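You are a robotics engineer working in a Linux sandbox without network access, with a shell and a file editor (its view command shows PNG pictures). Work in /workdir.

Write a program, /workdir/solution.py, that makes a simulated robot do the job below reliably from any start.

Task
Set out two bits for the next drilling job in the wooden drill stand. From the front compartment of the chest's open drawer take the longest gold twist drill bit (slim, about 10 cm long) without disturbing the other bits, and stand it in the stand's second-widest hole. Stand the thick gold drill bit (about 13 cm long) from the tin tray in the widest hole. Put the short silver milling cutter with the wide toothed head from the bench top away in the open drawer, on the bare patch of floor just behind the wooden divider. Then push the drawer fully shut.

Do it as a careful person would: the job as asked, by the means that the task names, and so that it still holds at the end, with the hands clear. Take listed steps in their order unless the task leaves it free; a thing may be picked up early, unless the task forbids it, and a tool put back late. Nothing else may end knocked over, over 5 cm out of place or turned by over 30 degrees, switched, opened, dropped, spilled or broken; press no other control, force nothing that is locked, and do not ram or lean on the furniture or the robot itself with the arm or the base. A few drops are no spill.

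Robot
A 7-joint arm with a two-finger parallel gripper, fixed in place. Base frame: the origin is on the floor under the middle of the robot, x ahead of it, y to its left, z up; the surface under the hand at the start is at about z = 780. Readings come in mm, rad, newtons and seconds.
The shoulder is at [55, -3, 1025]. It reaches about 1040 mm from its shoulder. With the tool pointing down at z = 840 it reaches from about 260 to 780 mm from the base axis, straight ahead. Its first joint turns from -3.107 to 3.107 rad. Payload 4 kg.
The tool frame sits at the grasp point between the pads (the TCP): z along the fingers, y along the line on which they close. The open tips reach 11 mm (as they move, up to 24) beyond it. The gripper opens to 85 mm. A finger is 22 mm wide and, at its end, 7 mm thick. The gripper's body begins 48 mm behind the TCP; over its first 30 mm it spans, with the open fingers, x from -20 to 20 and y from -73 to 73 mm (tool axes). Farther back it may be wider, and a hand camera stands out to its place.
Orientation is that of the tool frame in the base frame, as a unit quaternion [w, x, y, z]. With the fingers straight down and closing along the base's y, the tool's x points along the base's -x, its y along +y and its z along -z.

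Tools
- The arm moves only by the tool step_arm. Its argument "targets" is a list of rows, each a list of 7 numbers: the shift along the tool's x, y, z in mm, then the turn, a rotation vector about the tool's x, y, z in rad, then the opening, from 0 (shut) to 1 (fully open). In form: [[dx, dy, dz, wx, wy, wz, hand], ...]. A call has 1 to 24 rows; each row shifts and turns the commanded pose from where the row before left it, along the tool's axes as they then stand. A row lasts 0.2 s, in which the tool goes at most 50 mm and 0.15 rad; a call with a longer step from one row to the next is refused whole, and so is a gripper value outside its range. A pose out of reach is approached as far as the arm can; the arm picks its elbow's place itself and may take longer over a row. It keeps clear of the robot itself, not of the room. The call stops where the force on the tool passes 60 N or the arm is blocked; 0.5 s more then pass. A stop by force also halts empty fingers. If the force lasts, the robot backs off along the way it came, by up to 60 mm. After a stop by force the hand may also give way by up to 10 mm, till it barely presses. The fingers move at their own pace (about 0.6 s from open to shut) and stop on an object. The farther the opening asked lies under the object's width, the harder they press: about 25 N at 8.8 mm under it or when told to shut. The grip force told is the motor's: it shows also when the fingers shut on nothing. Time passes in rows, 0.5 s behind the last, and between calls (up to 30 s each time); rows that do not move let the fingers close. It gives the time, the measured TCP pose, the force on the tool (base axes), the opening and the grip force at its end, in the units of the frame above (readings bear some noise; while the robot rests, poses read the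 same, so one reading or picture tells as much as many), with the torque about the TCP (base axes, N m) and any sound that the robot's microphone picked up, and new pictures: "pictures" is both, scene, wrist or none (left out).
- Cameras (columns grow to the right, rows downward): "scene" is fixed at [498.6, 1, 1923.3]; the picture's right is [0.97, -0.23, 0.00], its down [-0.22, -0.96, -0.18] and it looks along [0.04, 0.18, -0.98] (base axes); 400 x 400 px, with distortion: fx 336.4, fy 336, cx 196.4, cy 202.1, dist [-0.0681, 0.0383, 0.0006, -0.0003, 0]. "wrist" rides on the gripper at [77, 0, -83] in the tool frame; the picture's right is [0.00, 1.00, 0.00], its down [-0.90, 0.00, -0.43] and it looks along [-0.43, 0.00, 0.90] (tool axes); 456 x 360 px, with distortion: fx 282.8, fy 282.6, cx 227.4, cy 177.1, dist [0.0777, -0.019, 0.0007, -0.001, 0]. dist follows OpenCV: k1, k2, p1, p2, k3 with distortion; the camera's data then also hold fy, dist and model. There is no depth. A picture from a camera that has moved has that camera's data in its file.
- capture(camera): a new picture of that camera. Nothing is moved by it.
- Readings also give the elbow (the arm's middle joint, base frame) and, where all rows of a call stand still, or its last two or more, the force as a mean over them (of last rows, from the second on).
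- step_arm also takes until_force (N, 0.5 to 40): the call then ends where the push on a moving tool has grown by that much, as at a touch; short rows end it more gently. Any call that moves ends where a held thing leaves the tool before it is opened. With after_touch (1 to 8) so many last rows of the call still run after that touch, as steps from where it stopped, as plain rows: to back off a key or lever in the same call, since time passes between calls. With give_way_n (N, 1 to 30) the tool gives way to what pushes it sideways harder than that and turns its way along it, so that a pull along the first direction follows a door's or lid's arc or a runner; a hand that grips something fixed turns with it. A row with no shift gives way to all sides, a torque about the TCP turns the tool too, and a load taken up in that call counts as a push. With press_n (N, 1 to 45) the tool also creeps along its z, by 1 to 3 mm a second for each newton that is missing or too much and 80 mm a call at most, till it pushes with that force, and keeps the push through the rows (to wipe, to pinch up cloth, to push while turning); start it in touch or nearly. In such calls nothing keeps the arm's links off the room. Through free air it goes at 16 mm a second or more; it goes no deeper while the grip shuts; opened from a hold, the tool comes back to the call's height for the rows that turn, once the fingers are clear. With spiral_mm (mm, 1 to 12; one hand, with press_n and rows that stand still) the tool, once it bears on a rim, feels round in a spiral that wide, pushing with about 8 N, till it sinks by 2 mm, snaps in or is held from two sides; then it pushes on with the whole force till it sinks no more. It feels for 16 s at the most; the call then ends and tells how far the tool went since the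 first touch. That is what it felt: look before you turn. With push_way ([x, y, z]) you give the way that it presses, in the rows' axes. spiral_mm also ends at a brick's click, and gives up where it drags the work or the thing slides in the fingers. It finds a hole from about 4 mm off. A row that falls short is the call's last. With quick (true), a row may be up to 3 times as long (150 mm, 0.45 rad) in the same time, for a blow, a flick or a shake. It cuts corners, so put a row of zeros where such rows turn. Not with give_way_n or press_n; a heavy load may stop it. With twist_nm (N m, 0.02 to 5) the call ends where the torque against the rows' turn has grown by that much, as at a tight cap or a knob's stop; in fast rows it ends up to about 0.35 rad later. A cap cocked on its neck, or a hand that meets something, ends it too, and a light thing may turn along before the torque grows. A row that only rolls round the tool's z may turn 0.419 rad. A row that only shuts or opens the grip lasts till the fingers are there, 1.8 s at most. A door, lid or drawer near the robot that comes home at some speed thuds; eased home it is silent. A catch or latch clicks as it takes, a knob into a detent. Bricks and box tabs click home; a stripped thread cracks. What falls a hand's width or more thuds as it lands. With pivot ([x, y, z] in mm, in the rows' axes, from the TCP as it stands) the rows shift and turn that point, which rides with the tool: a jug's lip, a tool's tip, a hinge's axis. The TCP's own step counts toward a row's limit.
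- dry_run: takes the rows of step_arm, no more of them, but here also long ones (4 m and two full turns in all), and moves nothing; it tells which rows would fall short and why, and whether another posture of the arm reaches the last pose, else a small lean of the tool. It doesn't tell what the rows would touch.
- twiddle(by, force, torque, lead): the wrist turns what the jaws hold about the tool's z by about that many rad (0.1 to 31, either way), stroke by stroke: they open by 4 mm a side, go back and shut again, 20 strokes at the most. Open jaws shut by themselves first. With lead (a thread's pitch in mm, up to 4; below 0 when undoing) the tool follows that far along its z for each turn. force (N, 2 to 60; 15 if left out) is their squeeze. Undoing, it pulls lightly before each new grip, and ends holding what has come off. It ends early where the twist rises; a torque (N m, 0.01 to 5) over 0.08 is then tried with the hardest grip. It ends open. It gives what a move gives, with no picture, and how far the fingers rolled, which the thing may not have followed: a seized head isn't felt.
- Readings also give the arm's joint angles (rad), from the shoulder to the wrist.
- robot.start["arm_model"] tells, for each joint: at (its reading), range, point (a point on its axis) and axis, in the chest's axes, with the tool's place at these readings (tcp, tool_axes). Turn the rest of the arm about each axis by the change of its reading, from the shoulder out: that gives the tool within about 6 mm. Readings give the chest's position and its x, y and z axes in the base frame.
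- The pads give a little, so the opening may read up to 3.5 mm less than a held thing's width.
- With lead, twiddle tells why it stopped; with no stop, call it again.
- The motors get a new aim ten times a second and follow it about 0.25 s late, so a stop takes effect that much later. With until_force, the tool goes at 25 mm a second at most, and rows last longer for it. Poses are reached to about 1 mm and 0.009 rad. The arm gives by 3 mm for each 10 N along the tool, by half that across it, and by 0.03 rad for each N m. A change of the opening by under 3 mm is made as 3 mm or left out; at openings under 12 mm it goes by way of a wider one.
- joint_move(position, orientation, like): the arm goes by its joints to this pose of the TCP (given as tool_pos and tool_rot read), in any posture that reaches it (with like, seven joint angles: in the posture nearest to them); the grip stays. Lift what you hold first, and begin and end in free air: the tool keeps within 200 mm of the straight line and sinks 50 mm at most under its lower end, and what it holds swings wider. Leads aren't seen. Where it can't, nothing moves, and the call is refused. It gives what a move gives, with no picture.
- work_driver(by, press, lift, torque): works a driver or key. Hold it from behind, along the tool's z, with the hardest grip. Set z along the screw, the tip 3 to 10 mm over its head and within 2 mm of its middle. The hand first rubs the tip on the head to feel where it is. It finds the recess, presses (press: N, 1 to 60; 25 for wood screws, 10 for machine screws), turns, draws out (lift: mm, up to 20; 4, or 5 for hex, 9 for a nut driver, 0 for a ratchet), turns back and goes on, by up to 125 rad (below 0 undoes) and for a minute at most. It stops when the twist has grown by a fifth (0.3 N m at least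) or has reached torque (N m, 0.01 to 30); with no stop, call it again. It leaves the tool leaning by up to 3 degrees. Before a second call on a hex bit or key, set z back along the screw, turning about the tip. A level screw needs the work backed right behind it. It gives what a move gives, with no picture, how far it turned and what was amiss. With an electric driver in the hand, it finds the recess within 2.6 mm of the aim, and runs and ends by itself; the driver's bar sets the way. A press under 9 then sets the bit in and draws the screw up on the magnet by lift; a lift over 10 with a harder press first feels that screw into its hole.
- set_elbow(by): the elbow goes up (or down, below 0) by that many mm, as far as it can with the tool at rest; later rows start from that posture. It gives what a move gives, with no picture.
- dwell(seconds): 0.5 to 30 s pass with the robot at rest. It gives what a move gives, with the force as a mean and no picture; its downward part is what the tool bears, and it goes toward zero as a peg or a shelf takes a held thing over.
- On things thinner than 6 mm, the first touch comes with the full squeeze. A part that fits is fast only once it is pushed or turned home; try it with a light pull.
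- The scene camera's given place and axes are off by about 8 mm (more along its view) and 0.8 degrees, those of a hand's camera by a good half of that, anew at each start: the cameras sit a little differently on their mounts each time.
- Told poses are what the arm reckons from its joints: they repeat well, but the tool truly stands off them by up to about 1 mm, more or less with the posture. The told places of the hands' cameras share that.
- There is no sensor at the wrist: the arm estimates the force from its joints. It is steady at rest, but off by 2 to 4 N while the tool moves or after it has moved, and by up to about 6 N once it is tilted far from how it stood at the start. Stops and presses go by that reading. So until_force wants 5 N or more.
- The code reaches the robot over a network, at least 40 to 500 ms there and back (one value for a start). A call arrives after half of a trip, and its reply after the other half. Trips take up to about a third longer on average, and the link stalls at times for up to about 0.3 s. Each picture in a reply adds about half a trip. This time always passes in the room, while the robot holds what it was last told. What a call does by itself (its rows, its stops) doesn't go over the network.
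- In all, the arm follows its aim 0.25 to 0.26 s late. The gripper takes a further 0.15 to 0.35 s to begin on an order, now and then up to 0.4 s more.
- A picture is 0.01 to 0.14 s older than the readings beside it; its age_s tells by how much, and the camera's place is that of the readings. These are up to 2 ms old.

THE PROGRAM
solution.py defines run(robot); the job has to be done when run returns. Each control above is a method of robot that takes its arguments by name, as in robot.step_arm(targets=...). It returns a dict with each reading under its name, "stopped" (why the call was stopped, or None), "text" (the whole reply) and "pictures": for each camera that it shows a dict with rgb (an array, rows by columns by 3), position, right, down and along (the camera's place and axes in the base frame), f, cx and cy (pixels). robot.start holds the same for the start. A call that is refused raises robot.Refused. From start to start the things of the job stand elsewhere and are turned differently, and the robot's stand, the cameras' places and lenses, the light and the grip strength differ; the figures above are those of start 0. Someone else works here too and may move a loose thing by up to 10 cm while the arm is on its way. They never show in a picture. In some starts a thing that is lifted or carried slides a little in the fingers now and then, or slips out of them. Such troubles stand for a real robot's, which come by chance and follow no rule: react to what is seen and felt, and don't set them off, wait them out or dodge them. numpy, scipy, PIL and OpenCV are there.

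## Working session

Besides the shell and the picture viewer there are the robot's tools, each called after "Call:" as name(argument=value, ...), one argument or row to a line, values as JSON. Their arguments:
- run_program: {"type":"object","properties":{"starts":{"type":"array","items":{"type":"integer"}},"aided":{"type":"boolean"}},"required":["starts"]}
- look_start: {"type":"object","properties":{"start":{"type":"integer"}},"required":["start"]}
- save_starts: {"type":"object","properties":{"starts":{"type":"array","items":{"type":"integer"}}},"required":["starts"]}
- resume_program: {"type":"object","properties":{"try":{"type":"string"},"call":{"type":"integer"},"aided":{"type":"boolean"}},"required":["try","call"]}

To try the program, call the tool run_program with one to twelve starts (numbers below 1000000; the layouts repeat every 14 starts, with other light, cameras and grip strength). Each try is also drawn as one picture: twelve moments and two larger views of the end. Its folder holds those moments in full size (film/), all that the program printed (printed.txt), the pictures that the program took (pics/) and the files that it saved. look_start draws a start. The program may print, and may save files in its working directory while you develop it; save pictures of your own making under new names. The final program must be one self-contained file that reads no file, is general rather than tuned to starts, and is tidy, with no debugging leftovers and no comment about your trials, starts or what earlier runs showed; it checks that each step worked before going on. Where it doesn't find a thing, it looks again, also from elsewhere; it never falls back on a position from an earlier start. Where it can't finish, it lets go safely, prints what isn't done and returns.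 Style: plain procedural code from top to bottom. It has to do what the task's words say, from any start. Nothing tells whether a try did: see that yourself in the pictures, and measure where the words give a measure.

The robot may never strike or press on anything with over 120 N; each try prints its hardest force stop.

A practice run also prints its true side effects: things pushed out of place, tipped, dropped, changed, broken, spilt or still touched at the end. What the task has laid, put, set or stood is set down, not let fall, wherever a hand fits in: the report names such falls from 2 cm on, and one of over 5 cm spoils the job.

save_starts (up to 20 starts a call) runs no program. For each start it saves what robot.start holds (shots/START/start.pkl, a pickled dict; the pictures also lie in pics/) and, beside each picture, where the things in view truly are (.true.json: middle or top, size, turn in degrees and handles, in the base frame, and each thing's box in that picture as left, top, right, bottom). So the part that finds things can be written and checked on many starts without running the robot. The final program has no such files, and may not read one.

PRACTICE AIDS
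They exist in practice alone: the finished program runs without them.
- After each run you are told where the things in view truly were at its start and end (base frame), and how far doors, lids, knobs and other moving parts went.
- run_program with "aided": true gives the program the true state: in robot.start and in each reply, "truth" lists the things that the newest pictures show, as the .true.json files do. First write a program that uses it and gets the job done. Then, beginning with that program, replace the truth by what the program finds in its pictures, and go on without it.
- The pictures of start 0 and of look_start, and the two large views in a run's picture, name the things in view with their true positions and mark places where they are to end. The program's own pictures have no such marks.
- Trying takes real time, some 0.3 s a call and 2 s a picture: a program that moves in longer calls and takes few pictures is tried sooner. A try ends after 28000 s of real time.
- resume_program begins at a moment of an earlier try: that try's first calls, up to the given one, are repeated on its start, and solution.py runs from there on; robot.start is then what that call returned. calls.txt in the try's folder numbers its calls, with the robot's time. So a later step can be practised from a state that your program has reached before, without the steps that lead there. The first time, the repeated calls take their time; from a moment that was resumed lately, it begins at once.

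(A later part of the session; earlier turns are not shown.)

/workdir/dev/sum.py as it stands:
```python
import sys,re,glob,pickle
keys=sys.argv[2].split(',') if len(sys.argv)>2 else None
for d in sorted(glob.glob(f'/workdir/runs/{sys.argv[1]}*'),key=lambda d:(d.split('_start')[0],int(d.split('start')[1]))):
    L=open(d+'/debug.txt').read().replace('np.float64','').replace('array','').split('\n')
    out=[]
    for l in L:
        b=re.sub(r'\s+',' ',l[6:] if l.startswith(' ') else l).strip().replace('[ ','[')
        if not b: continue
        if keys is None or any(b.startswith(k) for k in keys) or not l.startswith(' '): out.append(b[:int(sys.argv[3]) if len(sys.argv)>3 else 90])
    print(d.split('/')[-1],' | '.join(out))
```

Call:
run_program(
  starts=[0,1,2,3,7],
  aided=true,
)

```text
start 0: the program ran to its end; ended at 221 s after 103 calls; force stops 1, the hardest at 60 N; side effects: none; picture: runs/031_start0/film.png
truly, at the start (base frame, mm): 6.8 mm twist drill bit middle [556.0, 261.0, 1015.0], turned -42.0 degrees; 8 mm hole of the drill stand top [402.0, 415.0, 790.0], turned -77.0 degrees; used 10 mm twist drill bit middle [584.0, -112.0, 789.0], turned -84.0 degrees; 10 mm hole of the drill stand top [408.0, 385.0, 790.0], turned -77.0 degrees; T-slot mill middle [337.0, 145.0, 788.0], turned -55.0 degrees; drill drawer back compartment top [672.0, 172.0, 1005.0], turned -90.0 degrees; drill drawer middle [639.0, 200.0, 1051.0], slid to 232.0 (shut 0.0, open 285.0); thread tap middle [556.0, 96.0, 1010.0], turned -4.0 degrees; spotting drill middle [548.0, 126.0, 1009.0], turned 4.0 degrees; end mill middle [562.0, 115.0, 1007.0], turned 8.0 degrees; spotting drill middle [567.0, 137.0, 1009.0], turned -1.0 degrees; stub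 drill bit middle [560.0, 162.0, 1013.0], turned 7.0 degrees; thread tap middle [593.0, 105.0, 1007.0], turned 9.0 degrees; transfer punch middle [571.0, 151.0, 1006.0], turned -171.0 degrees; thread tap middle [592.0, 115.0, 1007.0], turned 9.0 degrees; centre drill middle [599.0, 100.0, 1007.0], turned 5.0 degrees
truly, at the end (base frame, mm): 6.8 mm twist drill bit middle [432.0, 526.0, 783.0], turned 157.0 degrees; 8 mm hole of the drill stand top [402.0, 415.0, 790.0], turned -77.0 degrees; used 10 mm twist drill bit middle [584.0, -112.0, 789.0], turned -84.0 degrees; 10 mm hole of the drill stand top [408.0, 385.0, 790.0], turned -77.0 degrees; T-slot mill middle [337.0, 145.0, 788.0], turned -55.0 degrees; drill drawer back compartment top [672.0, 172.0, 1005.0], turned -90.0 degrees; drill drawer middle [639.0, 200.0, 1051.0], slid to 232.0 (shut 0.0, open 285.0); 4 mm twist drill bit middle [382.0, 502.0, 827.0], turned 102.0 degrees; 5 mm twist drill bit middle [388.0, 473.0, 833.0], turned -130.0 degrees; drill stand middle [395.0, 444.0, 800.0], turned -77.0 degrees; flat steel bar middle [485.0, 700.0, 782.0], turned -85.0 degrees; caliper slider middle [629.0, 562.0, 787.0], slid to 0.0 (shut 0.0, open 140.0); digital caliper middle [620.0, 495.0, 784.0], turned -90.0 degrees; 4.5 mm twist drill bit middle [568.0, 316.0, 1007.0], turned 1.0 degrees; 3.5 mm twist drill bit middle [566.0, 311.0, 1007.0], turned 1.0 degrees; 5 mm twist drill bit middle [567.0, 307.0, 1007.0], turned 1.0 degrees
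truly, parts that move: drill drawer slides from 0 (shut) to 285 (open) mm: 232 at the start, 232 to 232 on the way, 232 at the end; caliper slider slides from 0 (shut) to 140 (open) mm: 0 at the start, 0 to 0 on the way, 0 at the end; parts scale tare button slides from 0 (shut) to 2 (open) mm: -0 at the start, -0 to -0 on the way, -0 at the end
ain: the arm has no room there.
Trying again: the arm has no room there.
Trying again: the arm has no room there.
Trying again: the arm has no room there.
Trying again: the arm has no room there.
The hand could not get clear: the slim gold bit slipped out.
Stopped because no try with the slim gold bit worked. Not done: stand the slim bit, stand the thick bit, put the cutter away, shut the drawer.

start 1: the program ran to its end; ended at 51 s after 19 calls; force stops 0; side effects: none; picture: runs/031_start1/film.png
truly, at the start (base frame, mm): 6.8 mm twist drill bit middle [556.0, 311.0, 1015.0], turned -42.0 degrees; 8 mm hole of the drill stand top [380.0, 525.0, 790.0], turned 53.0 degrees; used 10 mm twist drill bit middle [584.0, -62.0, 789.0], turned -84.0 degrees; 10 mm hole of the drill stand top [398.0, 549.0, 790.0], turned 53.0 degrees; T-slot mill middle [371.0, 196.0, 788.0], turned 75.0 degrees; drill drawer back compartment top [672.0, 222.0, 1005.0], turned -90.0 degrees; drill drawer middle [639.0, 250.0, 1051.0], slid to 232.0 (shut 0.0, open 285.0); steel dowel pin middle [543.0, 134.0, 1008.0], turned -3.0 degrees; centre finder middle [547.0, 141.0, 1007.0], turned -7.0 degrees; spotting drill middle [548.0, 176.0, 1009.0], turned 4.0 degrees; thread tap middle [556.0, 146.0, 1010.0], turned -4.0 degrees; end mill middle [562.0, 165.0, 1007.0], turned 8.0 degrees; stub drill bit middle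 [560.0, 212.0, 1013.0], turned 7.0 degrees; spotting drill middle [567.0, 187.0, 1009.0], turned -1.0 degrees; 3.5 mm twist drill bit middle [545.0, 241.0, 1007.0], turned 27.0 degrees; 3 mm twist drill bit middle [544.0, 245.0, 1009.0], turned 11.0 degrees
truly, at the end (base frame, mm): 6.8 mm twist drill bit middle [556.0, 311.0, 1015.0], turned -42.0 degrees; 8 mm hole of the drill stand top [380.0, 525.0, 790.0], turned 53.0 degrees; used 10 mm twist drill bit middle [584.0, -62.0, 789.0], turned -84.0 degrees; 10 mm hole of the drill stand top [398.0, 549.0, 790.0], turned 53.0 degrees; T-slot mill middle [371.0, 196.0, 788.0], turned 75.0 degrees; drill drawer back compartment top [672.0, 222.0, 1005.0], turned -90.0 degrees; drill drawer middle [639.0, 250.0, 1051.0], slid to 232.0 (shut 0.0, open 285.0); lid middle [485.0, -425.0, 990.0], turned -70.0 degrees
truly, parts that move: drill drawer slides from 0 (shut) to 285 (open) mm: 232 at the start, 232 to 232 on the way, 232 at the end
Stopped because the open drawer is not to be found. Not done: stand the slim bit, stand the thick bit, put the cutter away, shut the drawer.

start 2: the program ran to its end; ended at 146 s after 68 calls; force stops 0; side effects: none; picture: runs/031_start2/film.png
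truly, at the start (base frame, mm): 6.8 mm twist drill bit middle [556.0, 261.0, 1015.0], turned -42.0 degrees; 8 mm hole of the drill stand top [355.0, 482.0, 790.0], turned 128.0 degrees; used 10 mm twist drill bit middle [584.0, -112.0, 789.0], turned -84.0 degrees; 10 mm hole of the drill stand top [336.0, 505.0, 790.0], turned 128.0 degrees; T-slot mill middle [412.0, 131.0, 788.0], turned 137.0 degrees; drill drawer back compartment top [672.0, 172.0, 1005.0], turned -90.0 degrees; drill drawer middle [639.0, 200.0, 1051.0], slid to 232.0 (shut 0.0, open 285.0); countersink middle [598.0, 87.0, 1008.0], turned -1.0 degrees; thread tap middle [593.0, 105.0, 1007.0], turned 9.0 degrees; spotting drill middle [567.0, 137.0, 1009.0], turned -1.0 degrees; centre drill middle [599.0, 100.0, 1007.0], turned 5.0 degrees; thread tap middle [592.0, 115.0, 1007.0], turned 9.0 degrees; countersink middle [598.0, 111.0, 1007.0], turned 9.0 degrees; stub drill bit middle [560.0, 162.0, 1013.0], turned 7.0 degrees; wooden cap middle [618.0, 112.0, 1017.0], turned 34.0 degrees; countersink middle [600.0, 125.0, 1007.0], turned 7.0 degrees
truly, at the end (base frame, mm): 8 mm hole of the drill stand top [355.0, 482.0, 790.0], turned 128.0 degrees; used 10 mm twist drill bit middle [584.0, -112.0, 789.0], turned -84.0 degrees; 10 mm hole of the drill stand top [336.0, 505.0, 790.0], turned 128.0 degrees; T-slot mill middle [412.0, 131.0, 788.0], turned 137.0 degrees; drill drawer back compartment top [672.0, 172.0, 1005.0], turned -90.0 degrees; drill drawer middle [639.0, 200.0, 1051.0], slid to 232.0 (shut 0.0, open 285.0); stub drill bit middle [560.0, 162.0, 1013.0], turned 7.0 degrees; spotting drill middle [567.0, 137.0, 1009.0], turned -1.0 degrees; corner rounding mill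 middle [568.0, 209.0, 1012.0], turned 11.0 degrees; centre drill middle [586.0, 146.0, 1008.0], turned 2.0 degrees; reamer middle [585.0, 188.0, 1007.0], turned 13.0 degrees; end mill middle [580.0, 224.0, 1010.0], turned 10.0 degrees; thread tap middle [592.0, 115.0, 1007.0], turned 9.0 degrees; thread tap middle [593.0, 105.0, 1007.0], turned 9.0 degrees; countersink middle [598.0, 111.0, 1007.0], turned 9.0 degrees; countersink middle [600.0, 125.0, 1007.0], turned 7.0 degrees
truly, parts that move: drill drawer slides from 0 (shut) to 285 (open) mm: 232 at the start, 232 to 232 on the way, 232 at the end; caliper slider slides from 0 (shut) to 140 (open) mm: 0 at the start, 0 to 0 on the way, 0 at the end; parts scale tare button slides from 0 (shut) to 2 (open) mm: -0 at the start, -0 to -0 on the way, -0 at the end
DROP slim gold bit [560.6, 251.0, 1059.7] [[558.0, 286.0, 1014.0]]
Trying again: the slim gold bit slipped out.
Trying again: the arm has no room there.
Trying again: the arm has no room there.
Stopped because the slim gold bit is not to be found. Not done: stand the slim bit, stand the thick bit, put the cutter away, shut the drawer.

start 3: the program ran to its end; ended at 148 s after 70 calls; force stops 0; side effects: none; picture: runs/031_start3/film.png
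truly, at the start (base frame, mm): 6.8 mm twist drill bit middle [556.0, 311.0, 1015.0], turned -42.0 degrees; 8 mm hole of the drill stand top [380.0, 470.0, 790.0], turned -90.0 degrees; used 10 mm twist drill bit middle [584.0, -62.0, 789.0], turned -84.0 degrees; 10 mm hole of the drill stand top [380.0, 440.0, 790.0], turned -90.0 degrees; T-slot mill middle [395.0, 179.0, 788.0], turned 60.0 degrees; drill drawer back compartment top [672.0, 222.0, 1005.0], turned -90.0 degrees; drill drawer middle [639.0, 250.0, 1051.0], slid to 232.0 (shut 0.0, open 285.0); 9 mm twist drill bit middle [573.0, 339.0, 1015.0], turned -22.0 degrees; 3.5 mm twist drill bit middle [566.0, 315.0, 1007.0], turned 10.0 degrees; 5.5 mm twist drill bit middle [568.0, 334.0, 1008.0], turned 9.0 degrees; 3.5 mm twist drill bit middle [566.0, 361.0, 1007.0], turned 1.0 degrees; 5 mm twist drill bit middle [567.0, 357.0, 1007.0], turned 1.0 degrees; 3.5 mm twist drill bit middle [566.0, 300.0, 1007.0], turned 11.0 degrees; 5.5 mm twist drill bit middle [570.0, 328.0, 1008.0], turned 9.0 degrees; 5.5 mm twist drill bit middle [569.0, 350.0, 1008.0], turned 4.0 degrees; 4.5 mm twist drill bit middle [568.0, 366.0, 1007.0], turned 1.0 degrees
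truly, at the end (base frame, mm): 6.8 mm twist drill bit middle [554.0, 334.0, 1014.0], turned -17.0 degrees; 8 mm hole of the drill stand top [380.0, 470.0, 790.0], turned -90.0 degrees; used 10 mm twist drill bit middle [584.0, -62.0, 789.0], turned -84.0 degrees; 10 mm hole of the drill stand top [380.0, 440.0, 790.0], turned -90.0 degrees; T-slot mill middle [395.0, 179.0, 788.0], turned 60.0 degrees; drill drawer back compartment top [672.0, 222.0, 1005.0], turned -90.0 degrees; drill drawer middle [639.0, 250.0, 1051.0], slid to 232.0 (shut 0.0, open 285.0); spotting drill middle [548.0, 176.0, 1009.0], turned 4.0 degrees; centre finder middle [547.0, 141.0, 1007.0], turned -7.0 degrees; stub drill bit middle [560.0, 212.0, 1013.0], turned 7.0 degrees; thread tap middle [556.0, 146.0, 1010.0], turned -4.0 degrees; 4 mm twist drill bit middle [558.0, 236.0, 1010.0], turned 22.0 degrees; end mill middle [562.0, 165.0, 1007.0], turned 8.0 degrees; spotting drill middle [567.0, 187.0, 1009.0], turned -1.0 degrees; reamer middle [566.0, 228.0, 1008.0], turned 15.0 degrees; 3 mm twist drill bit middle [555.0, 283.0, 1006.0], turned 11.0 degrees
truly, parts that move: drill drawer slides from 0 (shut) to 285 (open) mm: 232 at the start, 232 to 232 on the way, 232 at the end; caliper slider slides from 0 (shut) to 140 (open) mm: 0 at the start, 0 to 0 on the way, 0 at the end; parts scale tare button slides from 0 (shut) to 2 (open) mm: -0 at the start, -0 to -0 on the way, -0 at the end
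DROP slim gold bit [558.3, 290.3, 1122.4] [[554.0, 334.0, 1014.0]]
Trying again: the slim gold bit slipped out.
Trying again: the arm has no room there.
Trying again: the arm has no room there.
Stopped because the slim gold bit is not to be found. Not done: stand the slim bit, stand the thick bit, put the cutter away, shut the drawer.

start 7: the program ran to its end; ended at 155 s after 65 calls; force stops 0; side effects: none; picture: runs/031_start7/film.png
truly, at the start (base frame, mm): 8 mm hole of the drill stand top [368.0, 350.0, 790.0], turned -90.0 degrees; used 10 mm twist drill bit middle [584.0, -162.0, 789.0], turned -84.0 degrees; 10 mm hole of the drill stand top [368.0, 320.0, 790.0], turned -90.0 degrees; T-slot mill middle [309.0, 73.0, 788.0], turned 85.0 degrees; drill drawer back compartment top [672.0, 122.0, 1005.0], turned -90.0 degrees; drill drawer middle [639.0, 150.0, 1051.0], slid to 232.0 (shut 0.0, open 285.0); stub drill bit middle [560.0, 112.0, 1013.0], turned 7.0 degrees; spotting drill middle [567.0, 87.0, 1009.0], turned -1.0 degrees; thread tap middle [592.0, 65.0, 1007.0], turned 9.0 degrees; centre drill middle [586.0, 96.0, 1008.0], turned 2.0 degrees; countersink middle [598.0, 37.0, 1008.0], turned -1.0 degrees; centre drill middle [599.0, 50.0, 1007.0], turned 5.0 degrees; corner rounding mill middle [568.0, 159.0, 1012.0], turned 11.0 degrees; countersink middle [600.0, 75.0, 1007.0], turned 7.0 degrees; wooden cap middle [618.0, 62.0, 1017.0], turned 34.0 degrees; end mill middle [580.0, 175.0, 1010.0], turned 10.0 degrees
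truly, at the end (base frame, mm): 8 mm hole of the drill stand top [368.0, 350.0, 790.0], turned -90.0 degrees; used 10 mm twist drill bit middle [584.0, -162.0, 789.0], turned -84.0 degrees; 10 mm hole of the drill stand top [368.0, 320.0, 790.0], turned -90.0 degrees; T-slot mill middle [309.0, 73.0, 788.0], turned 85.0 degrees; drill drawer back compartment top [672.0, 122.0, 1005.0], turned -90.0 degrees; drill drawer middle [639.0, 150.0, 1051.0], slid to 232.0 (shut 0.0, open 285.0); stub drill bit middle [560.0, 112.0, 1013.0], turned 7.0 degrees; spotting drill middle [567.0, 87.0, 1009.0], turned -1.0 degrees; corner rounding mill middle [568.0, 159.0, 1012.0], turned 11.0 degrees; centre drill middle [586.0, 96.0, 1008.0], turned 2.0 degrees; thread tap middle [592.0, 65.0, 1007.0], turned 9.0 degrees; end mill middle [580.0, 174.0, 1010.0], turned 10.0 degrees; countersink middle [598.0, 61.0, 1007.0], turned 9.0 degrees; countersink middle [600.0, 75.0, 1007.0], turned 7.0 degrees; centre drill middle [599.0, 50.0, 1007.0], turned 5.0 degrees; countersink middle [598.0, 37.0, 1008.0], turned -1.0 degrees
truly, parts that move: drill drawer slides from 0 (shut) to 285 (open) mm: 232 at the start, 232 to 232 on the way, 232 at the end; caliper slider slides from 0 (shut) to 140 (open) mm: 0 at the start, 0 to 0 on the way, 0 at the end; parts scale tare button slides from 0 (shut) to 2 (open) mm: -0 at the start, -0 to -0 on the way, -0 at the end
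DROP slim gold bit [561.0, 202.7, 1060.5] [[559.0, 234.0, 1014.0]]
Trying again: the slim gold bit slipped out.
Trying again: the arm has no room there.
Trying again: the arm has no room there.
Stopped because the slim gold bit is not to be found. Not done: stand the slim bit, stand the thick bit, put the cutter away, shut the drawer.
```

```bash
cd /workdir; cat runs/031_start1/debug.txt | cut -c1-150; grep drawer runs/024_start1/debug.txt | cut -c1-150; echo; sed -n '/DROP/,$p' runs/031_start0/debug.txt | cut -c1-190 | head -50; echo; sed -n '/DROP/,$p' runs/031_start2/debug.txt | cut -c1-150 | head -24; python3 dev/sum.py 030 drawer 40 | cut -c1-110
```

```text
    0 due {'slim gold bit': 38, 'thick gold bit': 16, 'milling cutter': 43}
   26 drawer 0.23 [ 469.21  250.03 1139.  ] 0.42 [ 1.56  0.28  0.94  0.03  0.21 -0.16]
   30 drawer 0.29 [ 471.41  249.48 1139.  ] 0.41 [ 1.56  0.28  0.94  0.03  0.21 -0.16]
   35 drawer 0.29 [ 471.01  249.86 1139.  ] 0.44 [ 1.56  0.28  0.94  0.03  0.21 -0.16]
   42 drawer 0.29 [ 471.07  249.97 1139.  ] 0.46 [ 1.56  0.28  0.94  0.03  0.21 -0.16]
   51 drawer 0.29 [ 471.07  249.97 1139.  ] 0.46 [ 1.56  0.28  0.94  0.03  0.21 -0.16]
Stopped because the open drawer is not to be found. Not done: stand the slim bit, stand the thick bit, put the cutter away, shut the drawer.
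   26 drawer 0.23 [ 469.09  250.97 1139.  ] 0.31 [1.57 0.77 0.35 0.02 0.18 0.19]
   30 drawer 0.28 [ 471.98  249.06 1139.  ] 0.63 [1.57 0.77 0.35 0.02 0.18 0.19]
   36 drawer [ 472.33  248.58 1139.  ] 0.16 233.0

DROP slim gold bit [301.8, 597.0, 993.1] [[436.0, 534.0, 783.0]]
   67 STOP dropped [302.75 597.18 993.18]
Trying again: the slim gold bit slipped out.
   72 stand 0.68 [397.22 443.13 820.  ] -77.2 0.97
   72 stands 20 0.0
   76 recognise slim gold bit 0.54 [440.12 533.04 785.4 ]
   76    gold 5.75 70.0
   76    shank [(0.54, 1.07), (0.54, 0.08)]
   79 plan {'about': 0, 'lean': -5, 'side': 10, 'shift': array([-80.  ,   0.17,   0.  ]), 'unlean': 0, 'cost': np.float64(7.301691451836439)} 8 [1.12 1.   0.   0.5  0.1  1.81 1.63]
   86 recognise slim gold bit 0.61 [437.88 533.06 785.4 ]
   86    gold 5.5 71.0
   86 recognise slim gold bit 0.08 [389.76 514.68 785.4 ]
Trying again: the slim gold bit is not where it seemed to be.
   95 recognise slim gold bit 0.6 [419.2  540.73 785.4 ]
   95    gold 6.5 69.0
   95    shank [(0.6, 0.07), (0.59, 1.76)]
   96 plan {'about': 0, 'lean': -5, 'side': 10, 'shift': array([-80.  ,   0.17,   0.  ]), 'unlean': 0, 'cost': np.float64(7.301691451836439)} 6 [1.12 0.99 0.   0.51 0.09 1.81 1.57]
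  104 recognise slim gold bit 0.64 [437.35 533.73 785.4 ]
  104    gold 5.5 71.0
  104 recognise slim gold bit 0.08 [389.35 514.79 785.4 ]
Trying again: the slim gold bit is not where it seemed to be.
  112 recognise slim gold bit 0.15 [438.04 533.83 785.4 ]
  119 recognise slim gold bit 0.19 [200.78 -90.74 785.4 ]
  124 recognise slim gold bit 0.55 [ 555.97  311.86 1015.  ]
  124    gold 4.75 75.0
  124 recognise slim gold bit 0.31 [ 604.33  227.19 1015.  ]
  132 recognise slim gold bit 0.17 [191.35 130.88 785.4 ]
  137 recognise slim gold bit 0.63 [ 590.28 -152.24  785.4 ]
  137    gold 7.0 82.0
  137 recognise slim gold bit 0.14 [603.46 -93.5  785.4 ]
  144 recognise slim gold bit 0.42 [ 592.21 -153.03  785.4 ]
  150 recognise slim gold bit 0.37 [ 587.87 -119.29  785.4 ]
  157 recognise slim gold bit 0.23 [707.93 322.81 785.4 ]
  161 recognise slim gold bit 0.56 [420.73 541.69 785.4 ]
  161    gold 6.0 70.0
  161    shank [(0.56, 0.06), (0.54, 1.04)]
  163 plan {'about': 0, 'lean': -5, 'side': 10, 'shift': array([-80.  ,   0.17,   0.  ]), 'unlean': 0, 'cost': np.float64(7.301691451836439)} 8 [1.12 1.   0.   0.51 0.1  1.81 1.63]
  171 recognise slim gold bit 0.63 [437.08 533.43 785.4 ]
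  171    gold 5.5 71.0
  171 recognise slim gold bit 0.08 [390.06 514.16 785.4 ]
Trying again: the slim gold bit is not where it seemed to be.
  180 recognise slim gold bit 0.6 [419.62 540.91 785.4 ]
  180    gold 6.5 68.0
  180    shank [(0.6, 0.06), (0.6, 1.71)]
  181 plan {'about': 0, 'lean': -5, 'side': 10, 'shift': array([-80.  ,   0.17,   0.  ]), 'unlean': 0, 'cost': np.float64(7.301691451836439)} 6 [1.12 1.   0.   0.51 0.09 1.81 1.57]
  189 recognise slim gold bit 0.63 [437.45 534.07 785.4 ]
  189    gold 5.75 70.0
  189    shank [(0.63, 0.75), (0.57, 0.05)]
  195 fit 2 [ 0.66  0.14 -2.23 -1.95  1.98  3.05] 0.73
  199 last look 0.78 [-3.6   0.   -0.12] 0.0

DROP slim gold bit [560.6, 251.0, 1059.7] [[558.0, 286.0, 1014.0]]
   55 STOP dropped [ 559.23  250.94 1059.82]
Trying again: the slim gold bit slipped out.
   66 stand 0.62 [374.49 458.88 820.  ] 127.7 0.9
   66 stands 20 0.0
   72 recognise slim gold bit 0.75 [ 559.08  286.03 1015.  ]
   72    gold 6.25 70.0
   72    shank [(0.75, 2.44), (0.75, 0.8)]
Trying again: the arm has no room there.
   80 recognise slim gold bit 0.17 [199.24 -58.85 785.4 ]
   86 recognise slim gold bit 0.21 [200.5  186.31 785.4 ]
   91 recognise slim gold bit 0.09 [334.2  504.17 785.4 ]
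  101 recognise slim gold bit 0.17 [ 200.35 -269.16  785.4 ]
  105 recognise slim gold bit 0.68 [ 586.78 -117.37  785.4 ]
  105    gold 8.0 83.0
  105 recognise slim gold bit 0.23 [ 587.02 -152.93  785.4 ]
  115 recognise slim gold bit 0.24 [200.45 405.73 785.4 ]
  120 recognise slim gold bit 0.43 [ 593.63 -151.32  785.4 ]
  127 recognise slim gold bit 0.41 [ 590.13 -114.31  785.4 ]
  134 recognise slim gold bit 0.19 [191.71 535.49 785.4 ]
  138 recognise slim gold bit 0.74 [ 558.15  286.39 1015.  ]
  138    gold 6.25 71.0
  138    shank [(0.74, 2.48), (0.73, 0.72)]
Trying again: the arm has no room there.
030_start8 drawer 0.25 [520.35 151.29 1139. ] 0.72  | drawer [520.87 151.13 1139. ] 0.12 232.5 | Done.
030_start100 drawer 0.3 [472.03 199.1 1139. ] 0.82 [- | drawer [471.65 199.32 1139. ] 0.04 235.0 | Done.
030_start101 drawer 0.27 [470.62 249.16 1139. ] 0.9 [ | drawer [470.83 249.23 1139. ] -0.07 232. | Done.
030_start102 drawer 0.25 [471.02 199.9 1139. ] 0.69 [ | drawer [470.98 199.55 1139. ] -0.06 233. | Trying agai
030_start103 drawer 0.25 [472.67 250.64 1139. ] 0.88  | drawer [472.19 250.59 1139. ] -0.01 235. | Done.
030_start104 drawer 0.27 [475.54 150.07 1139. ] 0.73  | drawer [474.56 150.48 1139. ] -0.08 235. | Done.
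030_start105 drawer 0.26 [472.76 150.21 1139. ] 0.66  | drawer [472.05 150.39 1139. ] -0.01 234. | Trying agai
030_start106 drawer 0.26 [522. 149.41 1139. ] 0.84 [0 | drawer [521.38 149.56 1139. ] -0.01 234. | Done.
030_start107 drawer 0.26 [471.26 248.15 1139. ] 0.51  | drawer [472.06 247.88 1139. ] -0.12 232. | Done.
030_start108 drawer 0.33 [474.34 98.22 1139. ] 0.75 [ | drawer [473.66 98.41 1139. ] -0.06 235.0 | Done.
```

```bash
cd /workdir; ls dev; wc -l dev/p*.py
```

```text
a1.py
a2.py
a3.py
ba.py
base0.py
build.sh
cal.py
cam.py
cor.pkl
cor2.pkl
dbg.py
dist.py
e1.py
fing.py
holds.pkl
kin.py
lay.py
mont.py
o.sh
off.py
p0_head.py
p1_arm.py
p2_see.py
p3_find.py
p4_job.py
plane.py
show.py
sum.py
t0.py
t1.py
t10.py
t11.py
t12.py
t13.py
t14.py
t15.py
t16.py
t17.py
t18.py
t19.py
t2.py
t20.py
t21.py
t22.py
t23.py
t3.py
t4.py
t5.py
t6.py
t7.py
t8.py
t9.py
t_route.py
t_st.py
tmp.png
tmp2.png
x1.py
x2.py
x3.py
zoom.py
  105 dev/p0_head.py
  345 dev/p1_arm.py
  190 dev/p2_see.py
  333 dev/p3_find.py
  541 dev/p4_job.py
   45 dev/plane.py
 1559 total
```

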